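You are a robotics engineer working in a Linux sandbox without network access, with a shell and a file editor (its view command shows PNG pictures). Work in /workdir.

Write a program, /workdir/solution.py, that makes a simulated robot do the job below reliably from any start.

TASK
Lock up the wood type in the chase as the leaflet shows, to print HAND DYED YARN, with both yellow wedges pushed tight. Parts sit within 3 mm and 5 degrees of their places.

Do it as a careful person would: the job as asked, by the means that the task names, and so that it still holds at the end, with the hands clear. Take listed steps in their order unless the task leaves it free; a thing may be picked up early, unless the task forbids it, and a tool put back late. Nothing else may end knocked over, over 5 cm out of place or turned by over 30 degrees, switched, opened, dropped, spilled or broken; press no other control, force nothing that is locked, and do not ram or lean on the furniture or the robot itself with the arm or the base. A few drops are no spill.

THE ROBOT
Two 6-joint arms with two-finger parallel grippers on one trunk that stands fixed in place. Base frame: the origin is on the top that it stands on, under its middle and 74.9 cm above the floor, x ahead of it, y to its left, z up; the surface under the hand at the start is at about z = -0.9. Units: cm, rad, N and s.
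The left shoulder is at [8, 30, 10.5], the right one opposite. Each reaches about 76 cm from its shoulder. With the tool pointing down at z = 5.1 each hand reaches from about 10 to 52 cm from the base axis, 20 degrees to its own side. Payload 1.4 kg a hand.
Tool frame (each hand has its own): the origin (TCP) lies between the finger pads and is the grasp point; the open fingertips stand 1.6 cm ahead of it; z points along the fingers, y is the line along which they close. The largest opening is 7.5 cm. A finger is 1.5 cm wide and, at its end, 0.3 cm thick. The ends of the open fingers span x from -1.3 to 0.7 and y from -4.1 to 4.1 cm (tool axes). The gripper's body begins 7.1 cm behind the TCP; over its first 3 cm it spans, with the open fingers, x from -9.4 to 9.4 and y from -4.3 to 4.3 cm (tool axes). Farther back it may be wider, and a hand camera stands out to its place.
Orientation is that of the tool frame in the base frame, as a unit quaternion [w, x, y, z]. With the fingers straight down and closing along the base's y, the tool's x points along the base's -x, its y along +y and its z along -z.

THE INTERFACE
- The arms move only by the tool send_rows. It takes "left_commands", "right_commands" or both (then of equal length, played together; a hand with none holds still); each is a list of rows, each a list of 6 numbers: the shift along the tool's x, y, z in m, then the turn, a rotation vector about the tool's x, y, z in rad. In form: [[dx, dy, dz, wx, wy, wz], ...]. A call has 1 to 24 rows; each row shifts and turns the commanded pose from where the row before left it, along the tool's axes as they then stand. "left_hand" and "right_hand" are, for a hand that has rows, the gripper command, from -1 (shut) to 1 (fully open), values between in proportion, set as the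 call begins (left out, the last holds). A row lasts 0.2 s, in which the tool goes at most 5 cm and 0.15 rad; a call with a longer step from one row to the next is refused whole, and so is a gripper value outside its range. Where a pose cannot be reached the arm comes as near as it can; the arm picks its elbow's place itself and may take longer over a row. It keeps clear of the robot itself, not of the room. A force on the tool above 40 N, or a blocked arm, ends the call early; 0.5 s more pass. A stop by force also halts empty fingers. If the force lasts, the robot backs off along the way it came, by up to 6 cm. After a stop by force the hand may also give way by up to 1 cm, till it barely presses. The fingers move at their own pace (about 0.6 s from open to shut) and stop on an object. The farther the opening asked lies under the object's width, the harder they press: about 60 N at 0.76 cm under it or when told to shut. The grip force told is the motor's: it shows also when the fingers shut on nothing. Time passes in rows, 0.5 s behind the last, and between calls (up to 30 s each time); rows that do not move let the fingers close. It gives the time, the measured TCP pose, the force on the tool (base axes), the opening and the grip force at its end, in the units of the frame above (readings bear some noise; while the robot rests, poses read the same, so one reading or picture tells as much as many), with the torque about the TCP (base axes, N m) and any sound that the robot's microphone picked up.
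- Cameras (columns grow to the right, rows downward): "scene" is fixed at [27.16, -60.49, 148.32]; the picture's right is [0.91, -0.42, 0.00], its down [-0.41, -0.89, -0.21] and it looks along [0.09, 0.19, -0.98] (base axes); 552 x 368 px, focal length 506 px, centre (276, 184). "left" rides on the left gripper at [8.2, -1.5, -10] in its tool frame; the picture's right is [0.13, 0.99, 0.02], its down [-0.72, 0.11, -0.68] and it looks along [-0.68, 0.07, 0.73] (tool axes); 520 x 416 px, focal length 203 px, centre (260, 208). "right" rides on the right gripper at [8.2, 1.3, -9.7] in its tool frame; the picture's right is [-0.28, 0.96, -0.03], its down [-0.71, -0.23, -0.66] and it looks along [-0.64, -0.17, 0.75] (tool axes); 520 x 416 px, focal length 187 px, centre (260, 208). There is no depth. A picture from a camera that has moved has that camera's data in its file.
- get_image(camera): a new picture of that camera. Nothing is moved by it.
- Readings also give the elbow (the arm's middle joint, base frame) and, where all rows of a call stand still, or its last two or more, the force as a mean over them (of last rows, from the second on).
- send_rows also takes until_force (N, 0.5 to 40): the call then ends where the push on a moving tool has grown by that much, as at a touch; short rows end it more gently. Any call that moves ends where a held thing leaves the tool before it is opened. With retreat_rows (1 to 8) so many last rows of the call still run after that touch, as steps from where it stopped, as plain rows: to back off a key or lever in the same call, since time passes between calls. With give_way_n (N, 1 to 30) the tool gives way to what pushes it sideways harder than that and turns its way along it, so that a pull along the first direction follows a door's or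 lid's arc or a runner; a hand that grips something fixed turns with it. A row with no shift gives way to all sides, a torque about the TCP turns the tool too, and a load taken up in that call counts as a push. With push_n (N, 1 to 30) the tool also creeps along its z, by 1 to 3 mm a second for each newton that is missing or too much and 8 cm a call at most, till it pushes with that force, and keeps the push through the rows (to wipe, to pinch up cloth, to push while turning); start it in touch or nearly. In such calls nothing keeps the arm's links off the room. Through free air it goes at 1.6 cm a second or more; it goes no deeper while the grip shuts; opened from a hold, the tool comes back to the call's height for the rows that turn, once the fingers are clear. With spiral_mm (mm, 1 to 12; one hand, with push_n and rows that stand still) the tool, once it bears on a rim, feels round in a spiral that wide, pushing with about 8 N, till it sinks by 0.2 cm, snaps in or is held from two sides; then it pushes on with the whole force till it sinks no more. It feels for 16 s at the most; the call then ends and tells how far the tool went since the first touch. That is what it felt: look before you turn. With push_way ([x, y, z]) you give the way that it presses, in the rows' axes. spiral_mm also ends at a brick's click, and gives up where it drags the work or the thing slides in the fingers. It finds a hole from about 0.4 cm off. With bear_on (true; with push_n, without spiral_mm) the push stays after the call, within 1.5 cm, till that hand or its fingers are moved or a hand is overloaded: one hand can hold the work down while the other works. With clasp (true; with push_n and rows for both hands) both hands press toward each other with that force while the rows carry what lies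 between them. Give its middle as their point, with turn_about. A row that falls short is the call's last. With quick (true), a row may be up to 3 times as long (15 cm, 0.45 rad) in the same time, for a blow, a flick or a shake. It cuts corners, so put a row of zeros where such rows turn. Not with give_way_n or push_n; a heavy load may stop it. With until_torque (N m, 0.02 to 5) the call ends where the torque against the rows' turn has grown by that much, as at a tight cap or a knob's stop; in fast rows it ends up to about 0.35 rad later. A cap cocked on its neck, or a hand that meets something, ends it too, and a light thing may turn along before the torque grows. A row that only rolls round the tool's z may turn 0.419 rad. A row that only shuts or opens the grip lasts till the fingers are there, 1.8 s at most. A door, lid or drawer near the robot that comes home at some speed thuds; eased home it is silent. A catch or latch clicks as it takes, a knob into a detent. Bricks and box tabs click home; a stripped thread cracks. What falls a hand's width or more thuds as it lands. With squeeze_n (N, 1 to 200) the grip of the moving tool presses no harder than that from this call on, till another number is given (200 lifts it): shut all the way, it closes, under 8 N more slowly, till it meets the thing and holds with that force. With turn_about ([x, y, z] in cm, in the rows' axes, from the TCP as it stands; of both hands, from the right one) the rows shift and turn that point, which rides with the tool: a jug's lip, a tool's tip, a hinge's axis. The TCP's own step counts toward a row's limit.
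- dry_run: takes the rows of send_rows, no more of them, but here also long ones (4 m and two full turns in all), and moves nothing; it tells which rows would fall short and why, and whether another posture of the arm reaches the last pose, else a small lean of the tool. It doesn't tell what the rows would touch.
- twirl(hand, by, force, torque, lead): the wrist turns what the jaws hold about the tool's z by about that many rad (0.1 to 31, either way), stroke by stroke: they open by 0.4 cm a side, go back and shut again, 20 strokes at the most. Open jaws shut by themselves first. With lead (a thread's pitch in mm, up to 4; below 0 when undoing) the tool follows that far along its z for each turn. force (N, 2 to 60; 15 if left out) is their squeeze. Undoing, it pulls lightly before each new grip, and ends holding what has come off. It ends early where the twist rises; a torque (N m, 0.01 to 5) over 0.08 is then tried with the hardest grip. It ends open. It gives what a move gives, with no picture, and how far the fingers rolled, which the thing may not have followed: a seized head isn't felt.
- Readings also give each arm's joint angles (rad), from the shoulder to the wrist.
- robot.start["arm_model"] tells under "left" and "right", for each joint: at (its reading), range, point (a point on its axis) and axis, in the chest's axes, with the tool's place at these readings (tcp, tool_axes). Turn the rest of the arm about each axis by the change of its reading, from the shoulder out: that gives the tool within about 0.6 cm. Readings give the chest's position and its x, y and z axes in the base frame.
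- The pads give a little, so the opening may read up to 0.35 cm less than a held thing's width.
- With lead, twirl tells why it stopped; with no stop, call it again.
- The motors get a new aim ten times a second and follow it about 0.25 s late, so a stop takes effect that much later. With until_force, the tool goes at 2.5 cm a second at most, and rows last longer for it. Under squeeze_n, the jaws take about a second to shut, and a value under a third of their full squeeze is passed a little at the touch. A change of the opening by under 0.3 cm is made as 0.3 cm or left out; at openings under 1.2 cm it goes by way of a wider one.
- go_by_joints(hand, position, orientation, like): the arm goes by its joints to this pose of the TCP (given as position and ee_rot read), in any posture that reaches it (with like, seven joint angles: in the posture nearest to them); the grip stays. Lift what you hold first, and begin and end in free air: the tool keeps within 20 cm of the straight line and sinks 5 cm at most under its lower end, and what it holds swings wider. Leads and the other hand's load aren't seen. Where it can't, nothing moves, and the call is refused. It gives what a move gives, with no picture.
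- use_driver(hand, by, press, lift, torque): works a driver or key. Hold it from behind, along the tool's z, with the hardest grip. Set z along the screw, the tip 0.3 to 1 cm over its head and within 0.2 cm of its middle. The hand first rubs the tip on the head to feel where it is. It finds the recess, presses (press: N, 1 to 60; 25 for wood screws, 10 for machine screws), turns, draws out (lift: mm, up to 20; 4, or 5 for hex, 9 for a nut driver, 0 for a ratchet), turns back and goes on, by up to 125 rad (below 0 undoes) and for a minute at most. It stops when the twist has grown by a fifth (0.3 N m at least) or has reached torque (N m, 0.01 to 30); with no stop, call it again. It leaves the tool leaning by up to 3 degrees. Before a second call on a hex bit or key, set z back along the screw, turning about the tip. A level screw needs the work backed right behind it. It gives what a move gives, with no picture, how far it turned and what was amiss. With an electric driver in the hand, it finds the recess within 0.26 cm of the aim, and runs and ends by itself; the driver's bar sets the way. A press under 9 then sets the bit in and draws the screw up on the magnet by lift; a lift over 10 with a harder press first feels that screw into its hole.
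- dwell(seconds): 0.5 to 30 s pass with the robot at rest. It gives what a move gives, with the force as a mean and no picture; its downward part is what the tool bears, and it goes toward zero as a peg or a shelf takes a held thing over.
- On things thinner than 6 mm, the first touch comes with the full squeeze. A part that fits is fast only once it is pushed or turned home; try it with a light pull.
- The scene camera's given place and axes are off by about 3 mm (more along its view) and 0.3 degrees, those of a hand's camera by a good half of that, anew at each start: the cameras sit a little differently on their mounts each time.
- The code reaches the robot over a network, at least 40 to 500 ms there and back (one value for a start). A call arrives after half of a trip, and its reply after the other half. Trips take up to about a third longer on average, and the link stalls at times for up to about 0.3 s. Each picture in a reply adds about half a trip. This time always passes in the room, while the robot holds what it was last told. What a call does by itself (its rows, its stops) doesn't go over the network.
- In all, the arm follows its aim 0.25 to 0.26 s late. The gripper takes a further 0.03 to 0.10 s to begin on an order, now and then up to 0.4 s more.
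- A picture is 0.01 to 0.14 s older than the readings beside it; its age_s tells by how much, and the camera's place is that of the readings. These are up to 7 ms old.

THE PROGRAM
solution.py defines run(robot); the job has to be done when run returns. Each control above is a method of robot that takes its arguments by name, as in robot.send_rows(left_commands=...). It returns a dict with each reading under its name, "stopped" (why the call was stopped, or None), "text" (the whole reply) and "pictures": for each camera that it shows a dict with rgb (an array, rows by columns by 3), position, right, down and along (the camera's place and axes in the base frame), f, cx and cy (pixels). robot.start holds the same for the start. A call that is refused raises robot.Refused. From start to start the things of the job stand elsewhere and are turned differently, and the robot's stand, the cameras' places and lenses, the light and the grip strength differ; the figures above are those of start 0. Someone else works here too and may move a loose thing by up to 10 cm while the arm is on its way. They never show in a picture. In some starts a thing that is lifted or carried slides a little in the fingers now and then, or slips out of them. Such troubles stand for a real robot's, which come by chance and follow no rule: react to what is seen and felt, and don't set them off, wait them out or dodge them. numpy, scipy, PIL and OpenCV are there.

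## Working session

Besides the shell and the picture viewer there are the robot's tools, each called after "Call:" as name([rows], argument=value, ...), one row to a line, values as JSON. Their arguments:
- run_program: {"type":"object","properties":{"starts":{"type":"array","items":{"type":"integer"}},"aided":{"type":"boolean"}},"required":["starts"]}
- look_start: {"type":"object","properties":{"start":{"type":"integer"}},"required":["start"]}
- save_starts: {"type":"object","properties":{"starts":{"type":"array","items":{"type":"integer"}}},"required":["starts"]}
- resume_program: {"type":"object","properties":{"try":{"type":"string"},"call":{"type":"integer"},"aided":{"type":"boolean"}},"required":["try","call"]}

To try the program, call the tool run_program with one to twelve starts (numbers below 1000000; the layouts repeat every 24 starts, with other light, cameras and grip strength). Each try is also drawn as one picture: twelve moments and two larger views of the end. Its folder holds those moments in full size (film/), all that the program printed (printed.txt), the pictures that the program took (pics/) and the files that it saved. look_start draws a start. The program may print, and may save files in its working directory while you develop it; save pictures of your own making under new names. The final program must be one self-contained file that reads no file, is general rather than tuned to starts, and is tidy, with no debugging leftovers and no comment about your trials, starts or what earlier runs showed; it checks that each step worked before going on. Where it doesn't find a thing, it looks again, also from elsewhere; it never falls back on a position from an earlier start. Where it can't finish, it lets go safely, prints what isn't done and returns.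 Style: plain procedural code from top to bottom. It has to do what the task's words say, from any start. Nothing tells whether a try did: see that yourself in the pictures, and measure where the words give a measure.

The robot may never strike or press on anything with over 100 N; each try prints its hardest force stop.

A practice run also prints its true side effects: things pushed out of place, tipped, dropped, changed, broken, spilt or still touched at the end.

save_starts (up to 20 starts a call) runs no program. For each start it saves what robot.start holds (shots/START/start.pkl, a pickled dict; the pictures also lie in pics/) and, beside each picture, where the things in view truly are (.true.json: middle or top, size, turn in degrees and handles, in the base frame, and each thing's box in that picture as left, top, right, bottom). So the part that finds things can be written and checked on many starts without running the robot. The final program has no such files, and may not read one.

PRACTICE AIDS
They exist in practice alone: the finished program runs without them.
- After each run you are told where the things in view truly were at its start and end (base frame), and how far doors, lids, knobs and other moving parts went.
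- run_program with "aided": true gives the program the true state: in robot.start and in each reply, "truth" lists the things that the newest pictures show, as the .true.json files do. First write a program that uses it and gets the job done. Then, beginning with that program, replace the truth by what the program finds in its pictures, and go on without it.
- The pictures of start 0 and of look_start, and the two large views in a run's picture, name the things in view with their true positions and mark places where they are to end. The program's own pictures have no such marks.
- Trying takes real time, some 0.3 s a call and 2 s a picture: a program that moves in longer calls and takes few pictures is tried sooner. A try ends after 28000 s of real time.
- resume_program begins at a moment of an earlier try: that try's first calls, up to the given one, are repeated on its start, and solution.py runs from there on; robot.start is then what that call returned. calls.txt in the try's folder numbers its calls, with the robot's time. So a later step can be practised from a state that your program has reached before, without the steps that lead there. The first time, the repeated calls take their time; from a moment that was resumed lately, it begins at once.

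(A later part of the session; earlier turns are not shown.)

```bash
cd /workdir && ls src dev && wc -l src/*.py && cat src/p1*.py src/p2*.py
```

```text
dev:
b1.py
b1.sh
b2.py
b3.py
b4.py
b5.py
ba.py
build.py
c1.py
c2.py
c3.py
c4.py
c5.py
c6.py
cm.py
cu.py
d1.py
e1.py
e2.py
e3.py
e4.py
ed.py
end.py
err.py
far.py
fit0.py
fits.pkl
g1.py
grips.py
h.py
hold.py
k0.py
k1.py
leaf.py
lib0.py
m_drag.py
m_dry.py
m_survey.py
mv.py
s1.py
s1.sh
s2.py
s3.py
sg.py
short.py
show.py
slide.py
t1.py
t2.py
t3.py
t4.py
t5.py
t6.py
tail.py
tr.py
u.py
w1.py
w2.py
x1.py
x2.py

src:
p1_geometry.py
p2_parts.py
p3_state.py
p4_sight.py
p5_track.py
p6_motion.py
p7_survey.py
p8_carry.py
p9_forme.py
   114 src/p1_geometry.py
   116 src/p2_parts.py
   141 src/p3_state.py
   140 src/p4_sight.py
   191 src/p5_track.py
   297 src/p6_motion.py
   420 src/p7_survey.py
   350 src/p8_carry.py
   361 src/p9_forme.py
  2130 total
"""Locks up wood type in a chase, to print HAND DYED YARN.

The hand cameras find the parts. One Kalman filter keeps the parts' places together with the errors of the
arms, so that every picture also calibrates the arm that took it. Each part is set down a little off its place,
pushed home with the fingertips and checked by sight, in the leaflet's order.

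Units are cm, rad and N. A frame is a 4 x 4 matrix, a spot is (x, y, yaw).
"""
from itertools import islice
from types import SimpleNamespace as Record

import cv2
import numpy as np
from scipy.spatial.distance import cdist
from scipy.spatial.transform import Rotation

job = Record()


class Trouble(Exception):
    """A move has not worked; it may be tried again."""


class GiveUp(Exception):
    """The job cannot be finished."""


# ---------------------------------------------------------------- geometry

def shift(x, y=0.0, z=0.0):
    x, y, z = np.broadcast_arrays(x, y, z)
    frame = np.zeros(x.shape + (4, 4)) + np.eye(4)
    frame[..., 0, 3], frame[..., 1, 3], frame[..., 2, 3] = x, y, z
    return frame


def spin(axis, angle):
    """Turns about x, y or z (axis 0, 1 or 2)."""
    i, j = (axis + 1) % 3, (axis + 2) % 3
    frame = np.zeros(np.shape(angle) + (4, 4)) + np.eye(4)
    frame[..., i, i] = frame[..., j, j] = np.cos(angle)
    frame[..., j, i] = np.sin(angle)
    frame[..., i, j] = -frame[..., j, i]
    return frame


def scaled(factor):
    frame = np.multiply.outer(factor, np.eye(4))
    frame[..., 3, 3] = 1
    return frame


def nudged(v):
    """The frame given by x, y, yaw, z and two tilts."""
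    return shift(v[..., 0], v[..., 1], v[..., 3]) @ spin(2, v[..., 2]) @ spin(0, v[..., 4]) @ spin(1, v[..., 5])


def at_spot(spot):
    spot = np.asarray(spot, float)
    return shift(spot[..., 0], spot[..., 1]) @ spin(2, spot[..., 2])


def spot_of(frame):
    return np.stack([frame[..., 0, 3], frame[..., 1, 3], np.arctan2(frame[..., 1, 0], frame[..., 0, 0])], -1)


def inverse(frame):
    return np.linalg.inv(frame)


def apply(frame, points):
    return points @ np.swapaxes(frame[..., :3, :3], -1, -2) + frame[..., None, :3, 3]


def wrap(angle, period=2 * np.pi):
    return (angle + period / 2) % period - period / 2


def length(vectors):
    return np.sqrt(np.einsum("...i,...i", vectors, vectors))


def unit(vectors):
    return vectors / (length(vectors)[..., None] + 1e-9)


def lattice(*axes):
    return np.stack(np.meshgrid(*axes, indexing="ij"), -1).reshape(-1, len(axes)).astype(float)


def spread(reach, step):
    count = int(np.ceil(reach / step))
    return np.arange(-count, count + 1) * step


def rectangle(width, height):
    return np.array([[-1, -1], [1, -1], [1, 1], [-1, 1]]) * [width / 2, height / 2]


def outward(outline):
    """The normals of the sides of an anticlockwise outline."""
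    return unit(np.roll(outline, -1, 0) - outline)[:, ::-1] * [1, -1]


def prism(outline, low, high):
    """A convex solid as its planes (a, b, c, d); a x + b y + c z + d is the distance outside."""
    normals = outward(outline)
    sides = np.c_[normals, np.zeros(len(outline)), -(normals * outline).sum(1)]
    return np.vstack([sides, [0, 0, 1, -high], [0, 0, -1, low]])


def distance_to(planes, points):
    beyond = points @ planes[:, :3].T + planes[:, 3]
    return length(np.maximum(beyond, 0)) + np.minimum(beyond.max(-1), 0)


# ---------------------------------------------------------------- the parts, at nominal size

LETTER_WIDTH = dict(A=3.56, D=3.37, E=2.97, H=3.315, N=3.215, R=2.92, Y=3.77, S=2.95, O=3.55)
LETTER_LENGTH, LETTER_TOP, STICK_TOP, WALL_TOP, FLOOR = 4.19, 2.31, 1.78, 1.7, 0.52
STRIP_WIDTH = 1.256
OUTSIDE, INSIDE = np.array([20.40, 21.98]), np.array([17.07, 18.63])
HALF_TAPER = np.arctan(1 / 12)
LEAFLET_WIDTH, LEAFLET_HEIGHT, LEAFLET_LEAN = 42.0, 29.7, 0.54

# The mirrored glyphs as seen from above: x, y pairs in 0.1 mm, first the outline, then the hole.
GLYPHS = dict(
    A=[[-159, -197, -68, -197, -56, -146, 56, -146, 68, -197, 159, -197, 53, 197, -53, 197],
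       [-29, -57, 29, -57, 0, 75]],
    D=[[154, 197, 154, -197, -16, -197, -82, -174, -130, -119, -154, -40, -154, 40, -130, 119, -82, 174, -16, 197],
       [47, 100, 47, -100, -12, -95, -40, -57, -47, 0, -40, 57, -12, 95]],
    E=[[-134, 197, 134, 197, 134, -197, -134, -197, -134, -103, 35, -103, 35, -44, -104, -44, -104, 48, 35, 48,
        35, 105, -134, 105]],
    H=[[-151, 197, -50, 197, -50, 51, 50, 51, 50, 197, 151, 197, 151, -197, 50, -197, 50, -51, -50, -51, -50, -197,
        -151, -197]],
    N=[[-146, 197, -60, 197, -60, 16, 61, 197, 146, 197, 146, -197, 60, -197, 60, -16, -61, -197, -146, -197]],
    R=[[132, 197, 132, -197, 47, -197, 47, -62, 20, -62, -38, -197, -132, -197, -69, -34, -112, 14, -127, 76,
        -114, 140, -78, 181, -29, 197], [-31, 101, 42, 101, 42, 37, -31, 37]],
    Y=[[-169, 197, -64, 197, 0, 82, 64, 197, 169, 197, 51, -35, 51, -197, -51, -197, -51, -35]],
    S=[[-133, 61, -125, 123, -82, 173, -7, 197, 66, 184, 117, 139, 133, 72, 115, 8, 61, -37, -13, -62, -35, -98,
        28, -117, 47, -62, 127, -59, 118, -133, 73, -179, -5, -197, -79, -173, -123, -116, -127, -35, -89, 23,
        38, 82, 39, 108, -13, 112, -48, 64]],
    O=[[163, 0, 141, 99, 82, 171, 0, 197, -82, 171, -141, 99, -163, 0, -141, -99, -82, -171, 0, -197, 82, -171,
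        141, -99], [58, 0, 41, 69, 0, 98, -41, 69, -58, 0, -41, -69, 0, -98, 41, -69]])


def edge_points(outline, step, z_facing, z_away, dark, doubt, hole=False):
    """Points along an outline that show as an edge. A row holds x, y, the outward normal, the edge's height
    where that side faces the camera and where it faces away (NaN: unseen), how surely the inside is darker
    (below 0: brighter), and how far off it may show."""
    outline = np.array(outline, float).reshape(-1, 2)
    if (cv2.contourArea(outline.astype(np.float32), True) < 0) != hole:
        outline = outline[::-1]
    rows = []
    for a, b, normal in zip(outline, np.roll(outline, -1, 0), outward(outline)):
        count = max(round(length(b - a) / step), 1 if doubt < 0.1 else 4)
        rows += [[*(a + (b - a) * t), *normal, z_facing, z_away, dark, doubt] for t in (np.arange(count) + 0.7) / (count + 0.4)]
    return np.array(rows)


def wire_frame(outline, top):
    """Points on the twelve edges of a block: for each its place, the edge's direction and the two faces' normals."""
    low, high, sides = (np.c_[xy, np.full(4, z)] for xy, z in ((outline, 0), (outline, top), (outward(outline), 0)))
    rows = []
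    for i, j in zip(range(4), (1, 2, 3, 0)):
        for a, b, face in ((low[i], low[j], [0, 0, -1]), (high[i], high[j], [0, 0, 1]), (low[j], high[j], sides[j])):
            count = round(1.7 * length(b - a) ** 0.6)
            rows += [[a + (b - a) * t, unit(b - a), sides[i], face] for t in (np.arange(count) + 0.6) / (count + 0.2)]
    return np.array(rows)


def block_shape(outline, top, period=2 * np.pi, dark=0.0):
    outline = np.array(outline, float)
    step = 1.0 if outline.max() > 4 else 0.4
    edges = np.vstack([edge_points(outline, step, 0, top, dark, 0.1),
                       edge_points(outline, (2 + 3 * min(dark, 0)) * step, top, np.nan, min(dark, 0), 0.15)])
    solid, face = prism(outline, 0, top), lattice(spread(8, step / 2), spread(3, step / 2), [top / 2])
    face = face[distance_to(solid, face) < -0.2] * [1, 1, 1.94]
    return Record(outline=outline, top=top, period=period, edges=edges, solids=[solid], face=face,
                  wires=wire_frame(outline, top))


def letter_shape(letter):
    shape = block_shape(rectangle(LETTER_WIDTH[letter], LETTER_LENGTH), LETTER_TOP,
                        np.pi if letter in "HNOS" else 2 * np.pi)
    shape.edges = np.vstack([edge_points(np.array(line) / 100, 0.35, 2.15, LETTER_TOP, 0.2, 0.05, hole=i > 0)
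                             for i, line in enumerate(GLYPHS[letter])])
    shape.block = block_shape(shape.outline, 2.2)
    shape.wires = shape.block.wires
    return shape


def chase_shape():
    shape = block_shape(rectangle(*OUTSIDE), WALL_TOP)
    shape.edges = np.vstack([edge_points(shape.outline, 0.7, np.nan, WALL_TOP, 0.7, 0.1),
                             edge_points(shape.outline, 0.9, 0.4, np.nan, 0.7, 0.25),
                             edge_points(rectangle(6.8, 1.26) + [0, 10.17], 0.4, 1.78, 1.78, 0.7, 0.15, hole=True)])
    wall, middle = (OUTSIDE - INSIDE) / 2, (OUTSIDE + INSIDE) / 4
    shape.solids = [prism(shape.outline, 0, FLOOR)]
    for side in (1, -1):
        shape.solids += [prism(rectangle(wall[0], OUTSIDE[1]) + [side * middle[0], 0], 0, WALL_TOP),
                         prism(rectangle(OUTSIDE[0], wall[1]) + [0, side * middle[1]], 0, WALL_TOP)]
    return shape


SHAPES = {letter: letter_shape(letter) for letter in GLYPHS}
SHAPES["chase"] = chase_shape()
SHAPES["strip"] = block_shape(rectangle(13.41, STRIP_WIDTH), STICK_TOP, np.pi, -0.3)
SHAPES["dark taper"] = block_shape([[-7.475, -1.553], [7.475, -1.553], [7.475, -0.94], [-7.475, 1.553]], STICK_TOP, dark=0.2)
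SHAPES["red taper"] = block_shape([[-6.68, -1.475], [6.68, 0.752], [6.68, 1.475], [-6.68, 1.475]], STICK_TOP)
SHAPES["wedge"] = block_shape([[-2.15, -1.04], [2.15, -0.68], [2.15, 0.68], [-2.15, 1.04]], 2.08, dark=-0.15)
SHAPES["block on its face"] = block_shape(rectangle(3.3, LETTER_LENGTH), LETTER_TOP, np.pi)
SHAPES["block on its side"] = block_shape(rectangle(2.2, LETTER_LENGTH), 3.3, np.pi)
SHAPES["block on its end"] = block_shape(rectangle(3.3, 2.2), LETTER_LENGTH, np.pi)

# On the chase's dark floor only the top of the dark taper shows.
SHAPES_IN_CHASE = {**SHAPES, "dark taper": block_shape(SHAPES["dark taper"].outline, STICK_TOP)}
SHAPES_IN_CHASE["dark taper"].edges = edge_points(SHAPES["dark taper"].outline, 0.7, STICK_TOP, STICK_TOP, 0, 0.1)

# Bounds on a part's logarithmic colour: red, red - green, green - blue, and red and red - blue against the table's.
TINTS = {"letter": [[-9, 0, 0, -9, -9], [9, 0.48, 0.6, 9, 9]],
         "strip": [[-0.55, 0.12, 0.15, -0.12, -9], [9, 0.42, 0.7, 9, 9]],
         "dark": [[-9, 0.17, 0.05, -9, -9], [9, 0.5, 0.45, -0.3, 9]],
         "red": [[-0.9, 0.42, -9, -9, 0], [9, 9, 0.7, 9, 9]],
         "wedge": [[-0.55, -9, 0.5, 0, 0.12], [9, 0.35, 9, 9, 9]],
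         "block": [[-0.7, 0.15, 0.3, -0.25, 0.15], [9, 0.5, 9, 9, 9]]}
LINES = ["DNAH", "DEYD", "NRAY"]  # the words, mirrored as type is
NEEDED = [*"".join(LINES), "strip", "strip", "dark taper", "red taper", "wedge", "wedge"]
FAMILIES = [list(GLYPHS), ["strip", "dark taper", "red taper"],
            ["wedge", "block on its face", "block on its side", "block on its end"]]
```

```bash
cd /workdir && cat src/p3*.py src/p4*.py
```

```text
# ---------------------------------------------------------------- the arms' kinematics

DOWN = spin(1, np.pi)
FLANGE = DOWN @ shift(4.4, 0, 16.63)


def links(arm, q):
    """The frames of upper arm, forearm, wrist and tool at the joint angles q."""
    upper = arm.base @ spin(2, q[..., 0]) @ shift(2) @ spin(1, q[..., 1])
    fore = upper @ shift(0, 0, 26.4) @ spin(1, q[..., 2] - np.pi / 2)
    wrist = fore @ shift(24.5, 0, 6) @ spin(1, q[..., 3] - np.pi / 2) @ shift(0, 0, -7.4)
    return upper, fore, wrist, wrist @ spin(0, q[..., 4]) @ spin(2, q[..., 5]) @ FLANGE


def solve_joints(arm, tool):
    """The joint angles for tool frames; NaN beyond reach."""
    pivot = inverse(arm.base) @ tool @ inverse(FLANGE)
    yaw = np.arctan2(pivot[..., 1, 3], pivot[..., 0, 3])
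    m = spin(2, -yaw) @ pivot
    pitch = np.arctan2(m[..., 0, 2], m[..., 2, 2])
    out, up = m[..., 0, 3] - 2 + 7.4 * np.sin(pitch), m[..., 2, 3] + 7.4 * np.cos(pitch)
    span, a, b = np.hypot(out, up), 26.4, np.hypot(24.5, 6)
    with np.errstate(invalid="ignore"):
        shoulder = np.arctan2(out, up) - np.arccos((a * a + span * span - b * b) / (2 * a * span))
        elbow = np.pi - np.arccos((a * a + b * b - span * span) / (2 * a * b)) + np.arctan2(6, 24.5)
    return np.stack([yaw, shoulder, elbow, pitch - shoulder - elbow + np.pi,
                     -np.arcsin(np.clip(m[..., 1, 2], -1, 1)), np.arctan2(m[..., 1, 0], m[..., 1, 1])], -1)


# ---------------------------------------------------------------- what is known: the filter's state

LEVEL, SIZE = 0, 1
WOBBLE = np.radians([0.12, 0.18, 0.18, 0.3, 0.2, 0.2])


def new_states(values, doubts):
    first = len(job.x)
    job.x = np.append(job.x, values)
    job.cov = np.pad(job.cov, (0, len(values)))
    slot = np.arange(first, len(job.x))
    job.cov[slot, slot] = np.square(doubts)
    return slot


def new_errors(doubts):
    return new_states(np.zeros(len(doubts)), doubts)


def joint_readings(arm, reply):
    q = reply[arm.name + "_joint angles"]
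    return np.array([-arm.side * q[0], q[1], q[3], q[4], arm.side * (q[5] - np.pi / 2), arm.side * q[6]])


def given_frame(picture):
    frame = shift(*picture["position"])
    frame[:3, :3] = np.transpose([picture["right"], picture["down"], picture["along"]])
    return frame


def new_arm(name, side, start):
    arm = Record(name=name, side=side, base=shift(6, 30 * side, 10.48), held=None, bias=np.zeros(6),
                 adrift=False, at_work=False)
    arm.q = arm.aim = arm.parked = joint_readings(arm, start)
    arm.gap = start[name + "_finger_gap"]
    arm.mount = inverse(links(arm, arm.q)[3]) @ given_frame(start["pictures"][name])
    arm.offset = new_errors(np.radians([0.5, 0.6, 0.6, 2.5, 2, 2]))
    arm.sag = new_errors(np.radians([0.1, 0.4, 0.6, 0.5, 0.4, 0.1]))
    arm.wobble = new_errors(WOBBLE)
    arm.stand = new_errors([0.7, 0.7, 0, 0.4, 0.01, 0.01])
    arm.bracket = new_errors([0.22, 0.22, 0.005, 0.25, 0.005, 0.005])
    return arm


def joint_errors(arm, q, x):
    fore = np.sin(q[..., 1] + q[..., 2] - 0.24) - 1
    load = np.stack([q[..., 0], np.sin(q[..., 1]) - 0.5 + fore, fore, np.sin(q[..., 1:4].sum(-1)), q[..., 4],
                     q[..., 5]], -1)
    return x[..., arm.offset] + x[..., arm.wobble] + x[..., arm.sag] * load


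def stand_error(arm, x):
    return arm.base @ nudged(x[..., arm.stand]) @ inverse(arm.base)


def true_links(arm, q, x):
    stand = stand_error(arm, x)
    return [stand @ frame for frame in links(arm, q + joint_errors(arm, q, x))]


def tool_frame(arm, x=None):
    return true_links(arm, arm.q, job.x if x is None else x)[3]


def joints_for(arm, tool):
    """The joint readings at which the tool truly has the given frames."""
    q = solve_joints(arm, inverse(stand_error(arm, job.x)) @ tool)
    return q - joint_errors(arm, q, job.x)


def new_thing(kind, spot, doubt, score=0.0):
    """A thing's states are x, y, yaw, its height over the table and two tilts."""
    thing = Record(kind=kind, shape=SHAPES[kind], holder=None, grip=None, score=score, misses=0, seen=-1,
                   empty_grips=0)
    thing.slot = new_states([*spot, 0, 0, 0], [doubt, doubt, 0.15, 0, 0, 0])
    job.things.append(thing)
    return thing


def reset_doubt(thing, doubts):
    job.cov[thing.slot] = job.cov[:, thing.slot] = 0
    job.cov[thing.slot, thing.slot] = np.square(doubts)


def loosen(thing, distance, angle):
    job.cov[thing.slot[:3], thing.slot[:3]] += np.square([distance, distance, angle])


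def forget(thing):
    reset_doubt(thing, np.zeros(6))
    job.things = [other for other in job.things if other is not thing]


def thing_frame(thing, x=None):
    x = job.x if x is None else x
    support = tool_frame(thing.holder, x) @ thing.grip if thing.holder else shift(0, 0, x[..., LEVEL])
    return support @ nudged(x[..., thing.slot])


def shape_frame(thing, x=None):
    """Like thing_frame, but from nominal to true size."""
    return thing_frame(thing, x) @ scaled((job.x if x is None else x)[..., SIZE])


def table_frame():
    return shift(0, 0, job.x[LEVEL]) @ scaled(job.x[SIZE])


def solids_of(thing):
    return np.array(thing.shape.solids) @ inverse(shape_frame(thing)) * job.x[SIZE]


# ---------------------------------------------------------------- pictures

GRAIN = 5  # pixels per cm of a picture that is flattened onto a level plane
BRIGHTNESS = np.float32([0.86, 0.37, -0.55])  # blue counts against it, which cancels white glare
CONTRAST = np.float32(2 * np.eye(3) - 2 / 3 + 1 / 9)  # weighs changes of hue above changes of light


def camera_frame(view, x=None):
    """Where a view was taken from: fixed once the filter has learnt from it."""
    x = job.x if x is None else x
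    if view.frame is not None:
        return view.frame
    return tool_frame(view.arm, x) @ view.arm.mount @ nudged(x[..., view.arm.bracket])


def pixels(view, to_camera, points):
    ahead = apply(to_camera, points)
    return view.centre + view.f * ahead[..., :2] / np.maximum(ahead[..., 2:], 0.01)


def sample(image, uv):
    flat = np.clip(uv.reshape(-1, 2), -9, 9999).astype(np.float32)
    rows = np.pad(flat, ((0, -len(flat) % 1024), (0, 0))).reshape(-1, 1024, 2)
    values = cv2.remap(image, rows, None, cv2.INTER_LINEAR).reshape(-1, image.shape[2])
    return values[:len(flat)].reshape(uv.shape[:-1] + (image.shape[2],))


def gripper_mask(view, size):
    """1 where a hand's picture is free of its own gripper."""
    free = np.ones(size, np.uint8)
    tip = [[0.6, 0, 1.6], [-0.6, 0, 1.6], [0.6, 0.3, 1.6], [0.7, 0, -5.3], [0.7, 2.0, -5.3], [-5, 0, -5.6]]
    root = [[-2.6, 0, -1.6], [-9.6, 0, -5.6], [0.7, 0, -5.3], [0.7, 2.0, -5.3], [-2, 2.0, -7.2], [-9.6, 2.0, -7.2]]
    pieces = [lattice([-9.6, -0.5], [-4.6, 4.6], [-6.8, -9]), lattice([-7, -1.4], [-3, 3], [-9, -13])]
    pieces += [(np.array(piece) + [0, view.gap / 2, 0]) * [1, side, 1] for piece in (tip, root) for side in (1, -1)]
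    to_camera = inverse(view.arm.mount @ nudged(job.x[view.arm.bracket]))
    for piece in pieces:
        corners = np.clip(pixels(view, to_camera, piece), -9999, 9999).astype(np.int32)
        cv2.fillConvexPoly(free, cv2.convexHull(corners), 0)
    return cv2.erode(free, np.ones((7, 7)))


def new_view(picture, arm):
    """A picture made ready: the logarithms of its colours and, as a fourth channel, where it shows the room."""
    view = Record(arm=arm, f=picture["f"], rgb=picture["rgb"], centre=np.array([picture["cx"], picture["cy"]]) - 0.5)
    view.frame, view.q, view.gap = (None, arm.q, arm.gap) if arm else (given_frame(picture), None, None)
    colours = np.log(cv2.GaussianBlur(view.rgb.astype(np.float32) / 255, (0, 0), 0.7) + np.float32(0.12))
    free = np.ones(colours.shape[:2]) if arm is None else gripper_mask(view, colours.shape[:2])
    view.image = np.dstack([colours, free]).astype(np.float32)
    return view


def edge_field(image):
    """Two vectors a pixel: the way of rising brightness, and the way of any change of colour as a doubled angle."""
    dx, dy = (cv2.Scharr(image[..., :3], -1, *order, scale=1 / 32) for order in ((1, 0), (0, 1)))
    rise = np.dstack([dx @ BRIGHTNESS, dy @ BRIGHTNESS])
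    xx, xy, yy = (np.einsum("ijk,ijk->ij", cv2.transform(a, CONTRAST), b) for a, b in ((dx, dx), (dx, dy), (dy, dy)))
    steep, strong = (0.5 * (e + cv2.dilate(e, np.ones((3, 3))))[..., None] for e in (length(rise) ** 2, xx + yy))
    return np.dstack([rise / np.sqrt(steep + 0.04 ** 2), np.dstack([xx - yy, 2 * xy]) / (strong + 0.025 ** 2)])


def flatten(view, frame, top, reach):
    """The view as from straight above, on the plane at height top of a frame, and the edges in it."""
    half = np.ceil(np.broadcast_to(reach, 2) * GRAIN).astype(int)
    to_camera = inverse(camera_frame(view)) @ frame
    lens = np.array([[view.f, 0, view.centre[0]], [0, view.f, view.centre[1]], [0, 0, 1]])
    plane = to_camera @ shift(*(-half / GRAIN), top) @ scaled(0.5 / GRAIN)
    image = cv2.pyrDown(cv2.warpPerspective(view.image, lens @ plane[:3, [0, 1, 3]], tuple(4 * half + 1),
                                            flags=cv2.INTER_LINEAR | cv2.WARP_INVERSE_MAP))
    rows, columns = np.ogrid[:image.shape[0], :image.shape[1]]
    ahead = 2 * plane[2, 0] * columns + 2 * plane[2, 1] * rows + plane[2, 3] > 1
    free = cv2.erode(((image[..., 3] > 0.995) & ahead).astype(np.float32), np.ones((3, 3)))
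    field = edge_field(image) * free[..., None]
    return Record(image=image, field=field, free=free[..., None], half=half, top=top, frame=frame,
                  eye=inverse(to_camera)[:3, 3])


def match_scores(flat, shape, spots, shown=True):
    """How well the shape's edges agree with the picture at each spot, from -1 to 1, and the share in view."""
    edges = shape.edges
    turn, origin = np.exp(1j * spots[:, 2:]), spots[:, :1] + 1j * spots[:, 1:2]
    normals, eye = turn * (edges[:, 2] + 1j * edges[:, 3]), complex(*flat.eye[:2])
    rays = origin + turn * (edges[:, 0] + 1j * edges[:, 1]) - eye
    heights = np.where((rays * normals.conj()).real < 0, edges[:, 4], edges[:, 5])
    exists = ~np.isnan(heights)
    onto = eye + rays * (flat.eye[2] - flat.top) / (flat.eye[2] - np.nan_to_num(heights))
    uv = np.stack([onto.real, onto.imag], -1) * GRAIN + flat.half
    field, doubled = sample(flat.field, uv), normals ** 2
    rises = field[..., 0] * normals.real + field[..., 1] * normals.imag
    changes = field[..., 2] * doubled.real + field[..., 3] * doubled.imag
    dark = edges[:, 6] * ((heights > 0) | (edges[:, 6] > 0))
    agree = dark * rises + (1 - abs(dark)) * np.maximum(changes, -0.3)
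    weight = exists * shown / exists.sum(1, keepdims=True)
    share = (weight * sample(flat.free, uv)[..., 0]).sum(1)
    return (weight * agree).sum(1) / (0.85 * share + 0.15), share


def best_match(flat, shape, spots, shown=True):
    """The best of the spots, refined: spot, score and share in view."""
    step = np.array([0.2, 0.2, 0.25 / length(shape.outline).max()])
    for shrink in (1, 0.7, 0.5, 0.3, 0):
        scores, shares = match_scores(flat, shape, spots, shown)
        best = scores.argmax()
        found = spots[best], scores[best], shares[best]
        spots = spots[best] + lattice(*[[-1, 0, 1]] * 3) * step * shrink
    return found


def wire_scores(view, field, wires, frames):
    """For a block in each of the frames, however it is turned: the sum of its visible edge points' agreement with
    the view's edge field (whose third channel tells where it counts), and their number."""
    to_camera = (inverse(camera_frame(view)) @ frames).astype(np.float32)
    points, ways, first, second = np.moveaxis(wires.astype(np.float32) @ np.swapaxes(to_camera[:, None, :3, :3], -1, -2), 2, 0)
    points = points + to_camera[:, None, :3, 3]
    facing = [np.einsum("ijk,ijk->ij", points, normals) < 0 for normals in (first, second)]
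    flat = points[..., :2] / np.maximum(points[..., 2:], 0.01)
    du, dv = np.moveaxis(unit(ways[..., :2] - flat * ways[..., 2:]), -1, 0)
    values = sample(field, view.centre + view.f * flat)
    weights = ((facing[0] | facing[1]) - 0.4 * (facing[0] & facing[1])) * values[..., 2]
    agree = values[..., 0] * (dv * dv - du * du) - values[..., 1] * 2 * du * dv
    return (weights * np.maximum(agree, -0.2)).sum(1), weights.sum(1)


def wire_field(view, blur):
    return cv2.GaussianBlur(np.dstack([edge_field(view.image)[..., 2:], view.image[..., 3]]), (0, 0), blur)


def spots_around(shape, spot, distance, angle):
    return spot + lattice(spread(distance, 0.33), spread(distance, 0.33), spread(angle, 0.45 / length(shape.outline).max()))


def unhidden(view, points, but=None):
    """Which points are seen past the fixtures and the things, but for one."""
    planes = np.concatenate([job.fixtures] + [solids_of(thing) for thing in job.things if thing is not but])
    start = planes[..., :3] @ points.T + planes[..., 3:] + 0.05
    rate = planes[..., :3] @ (camera_frame(view)[:3, 3] - points).T + 1e-9
    enter = np.where(rate < 0, -start / rate, 0.004).max(1)
    leave = np.where(rate > 0, -start / rate, 1).min(1)
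    return ~(enter < leave).any(0)
```

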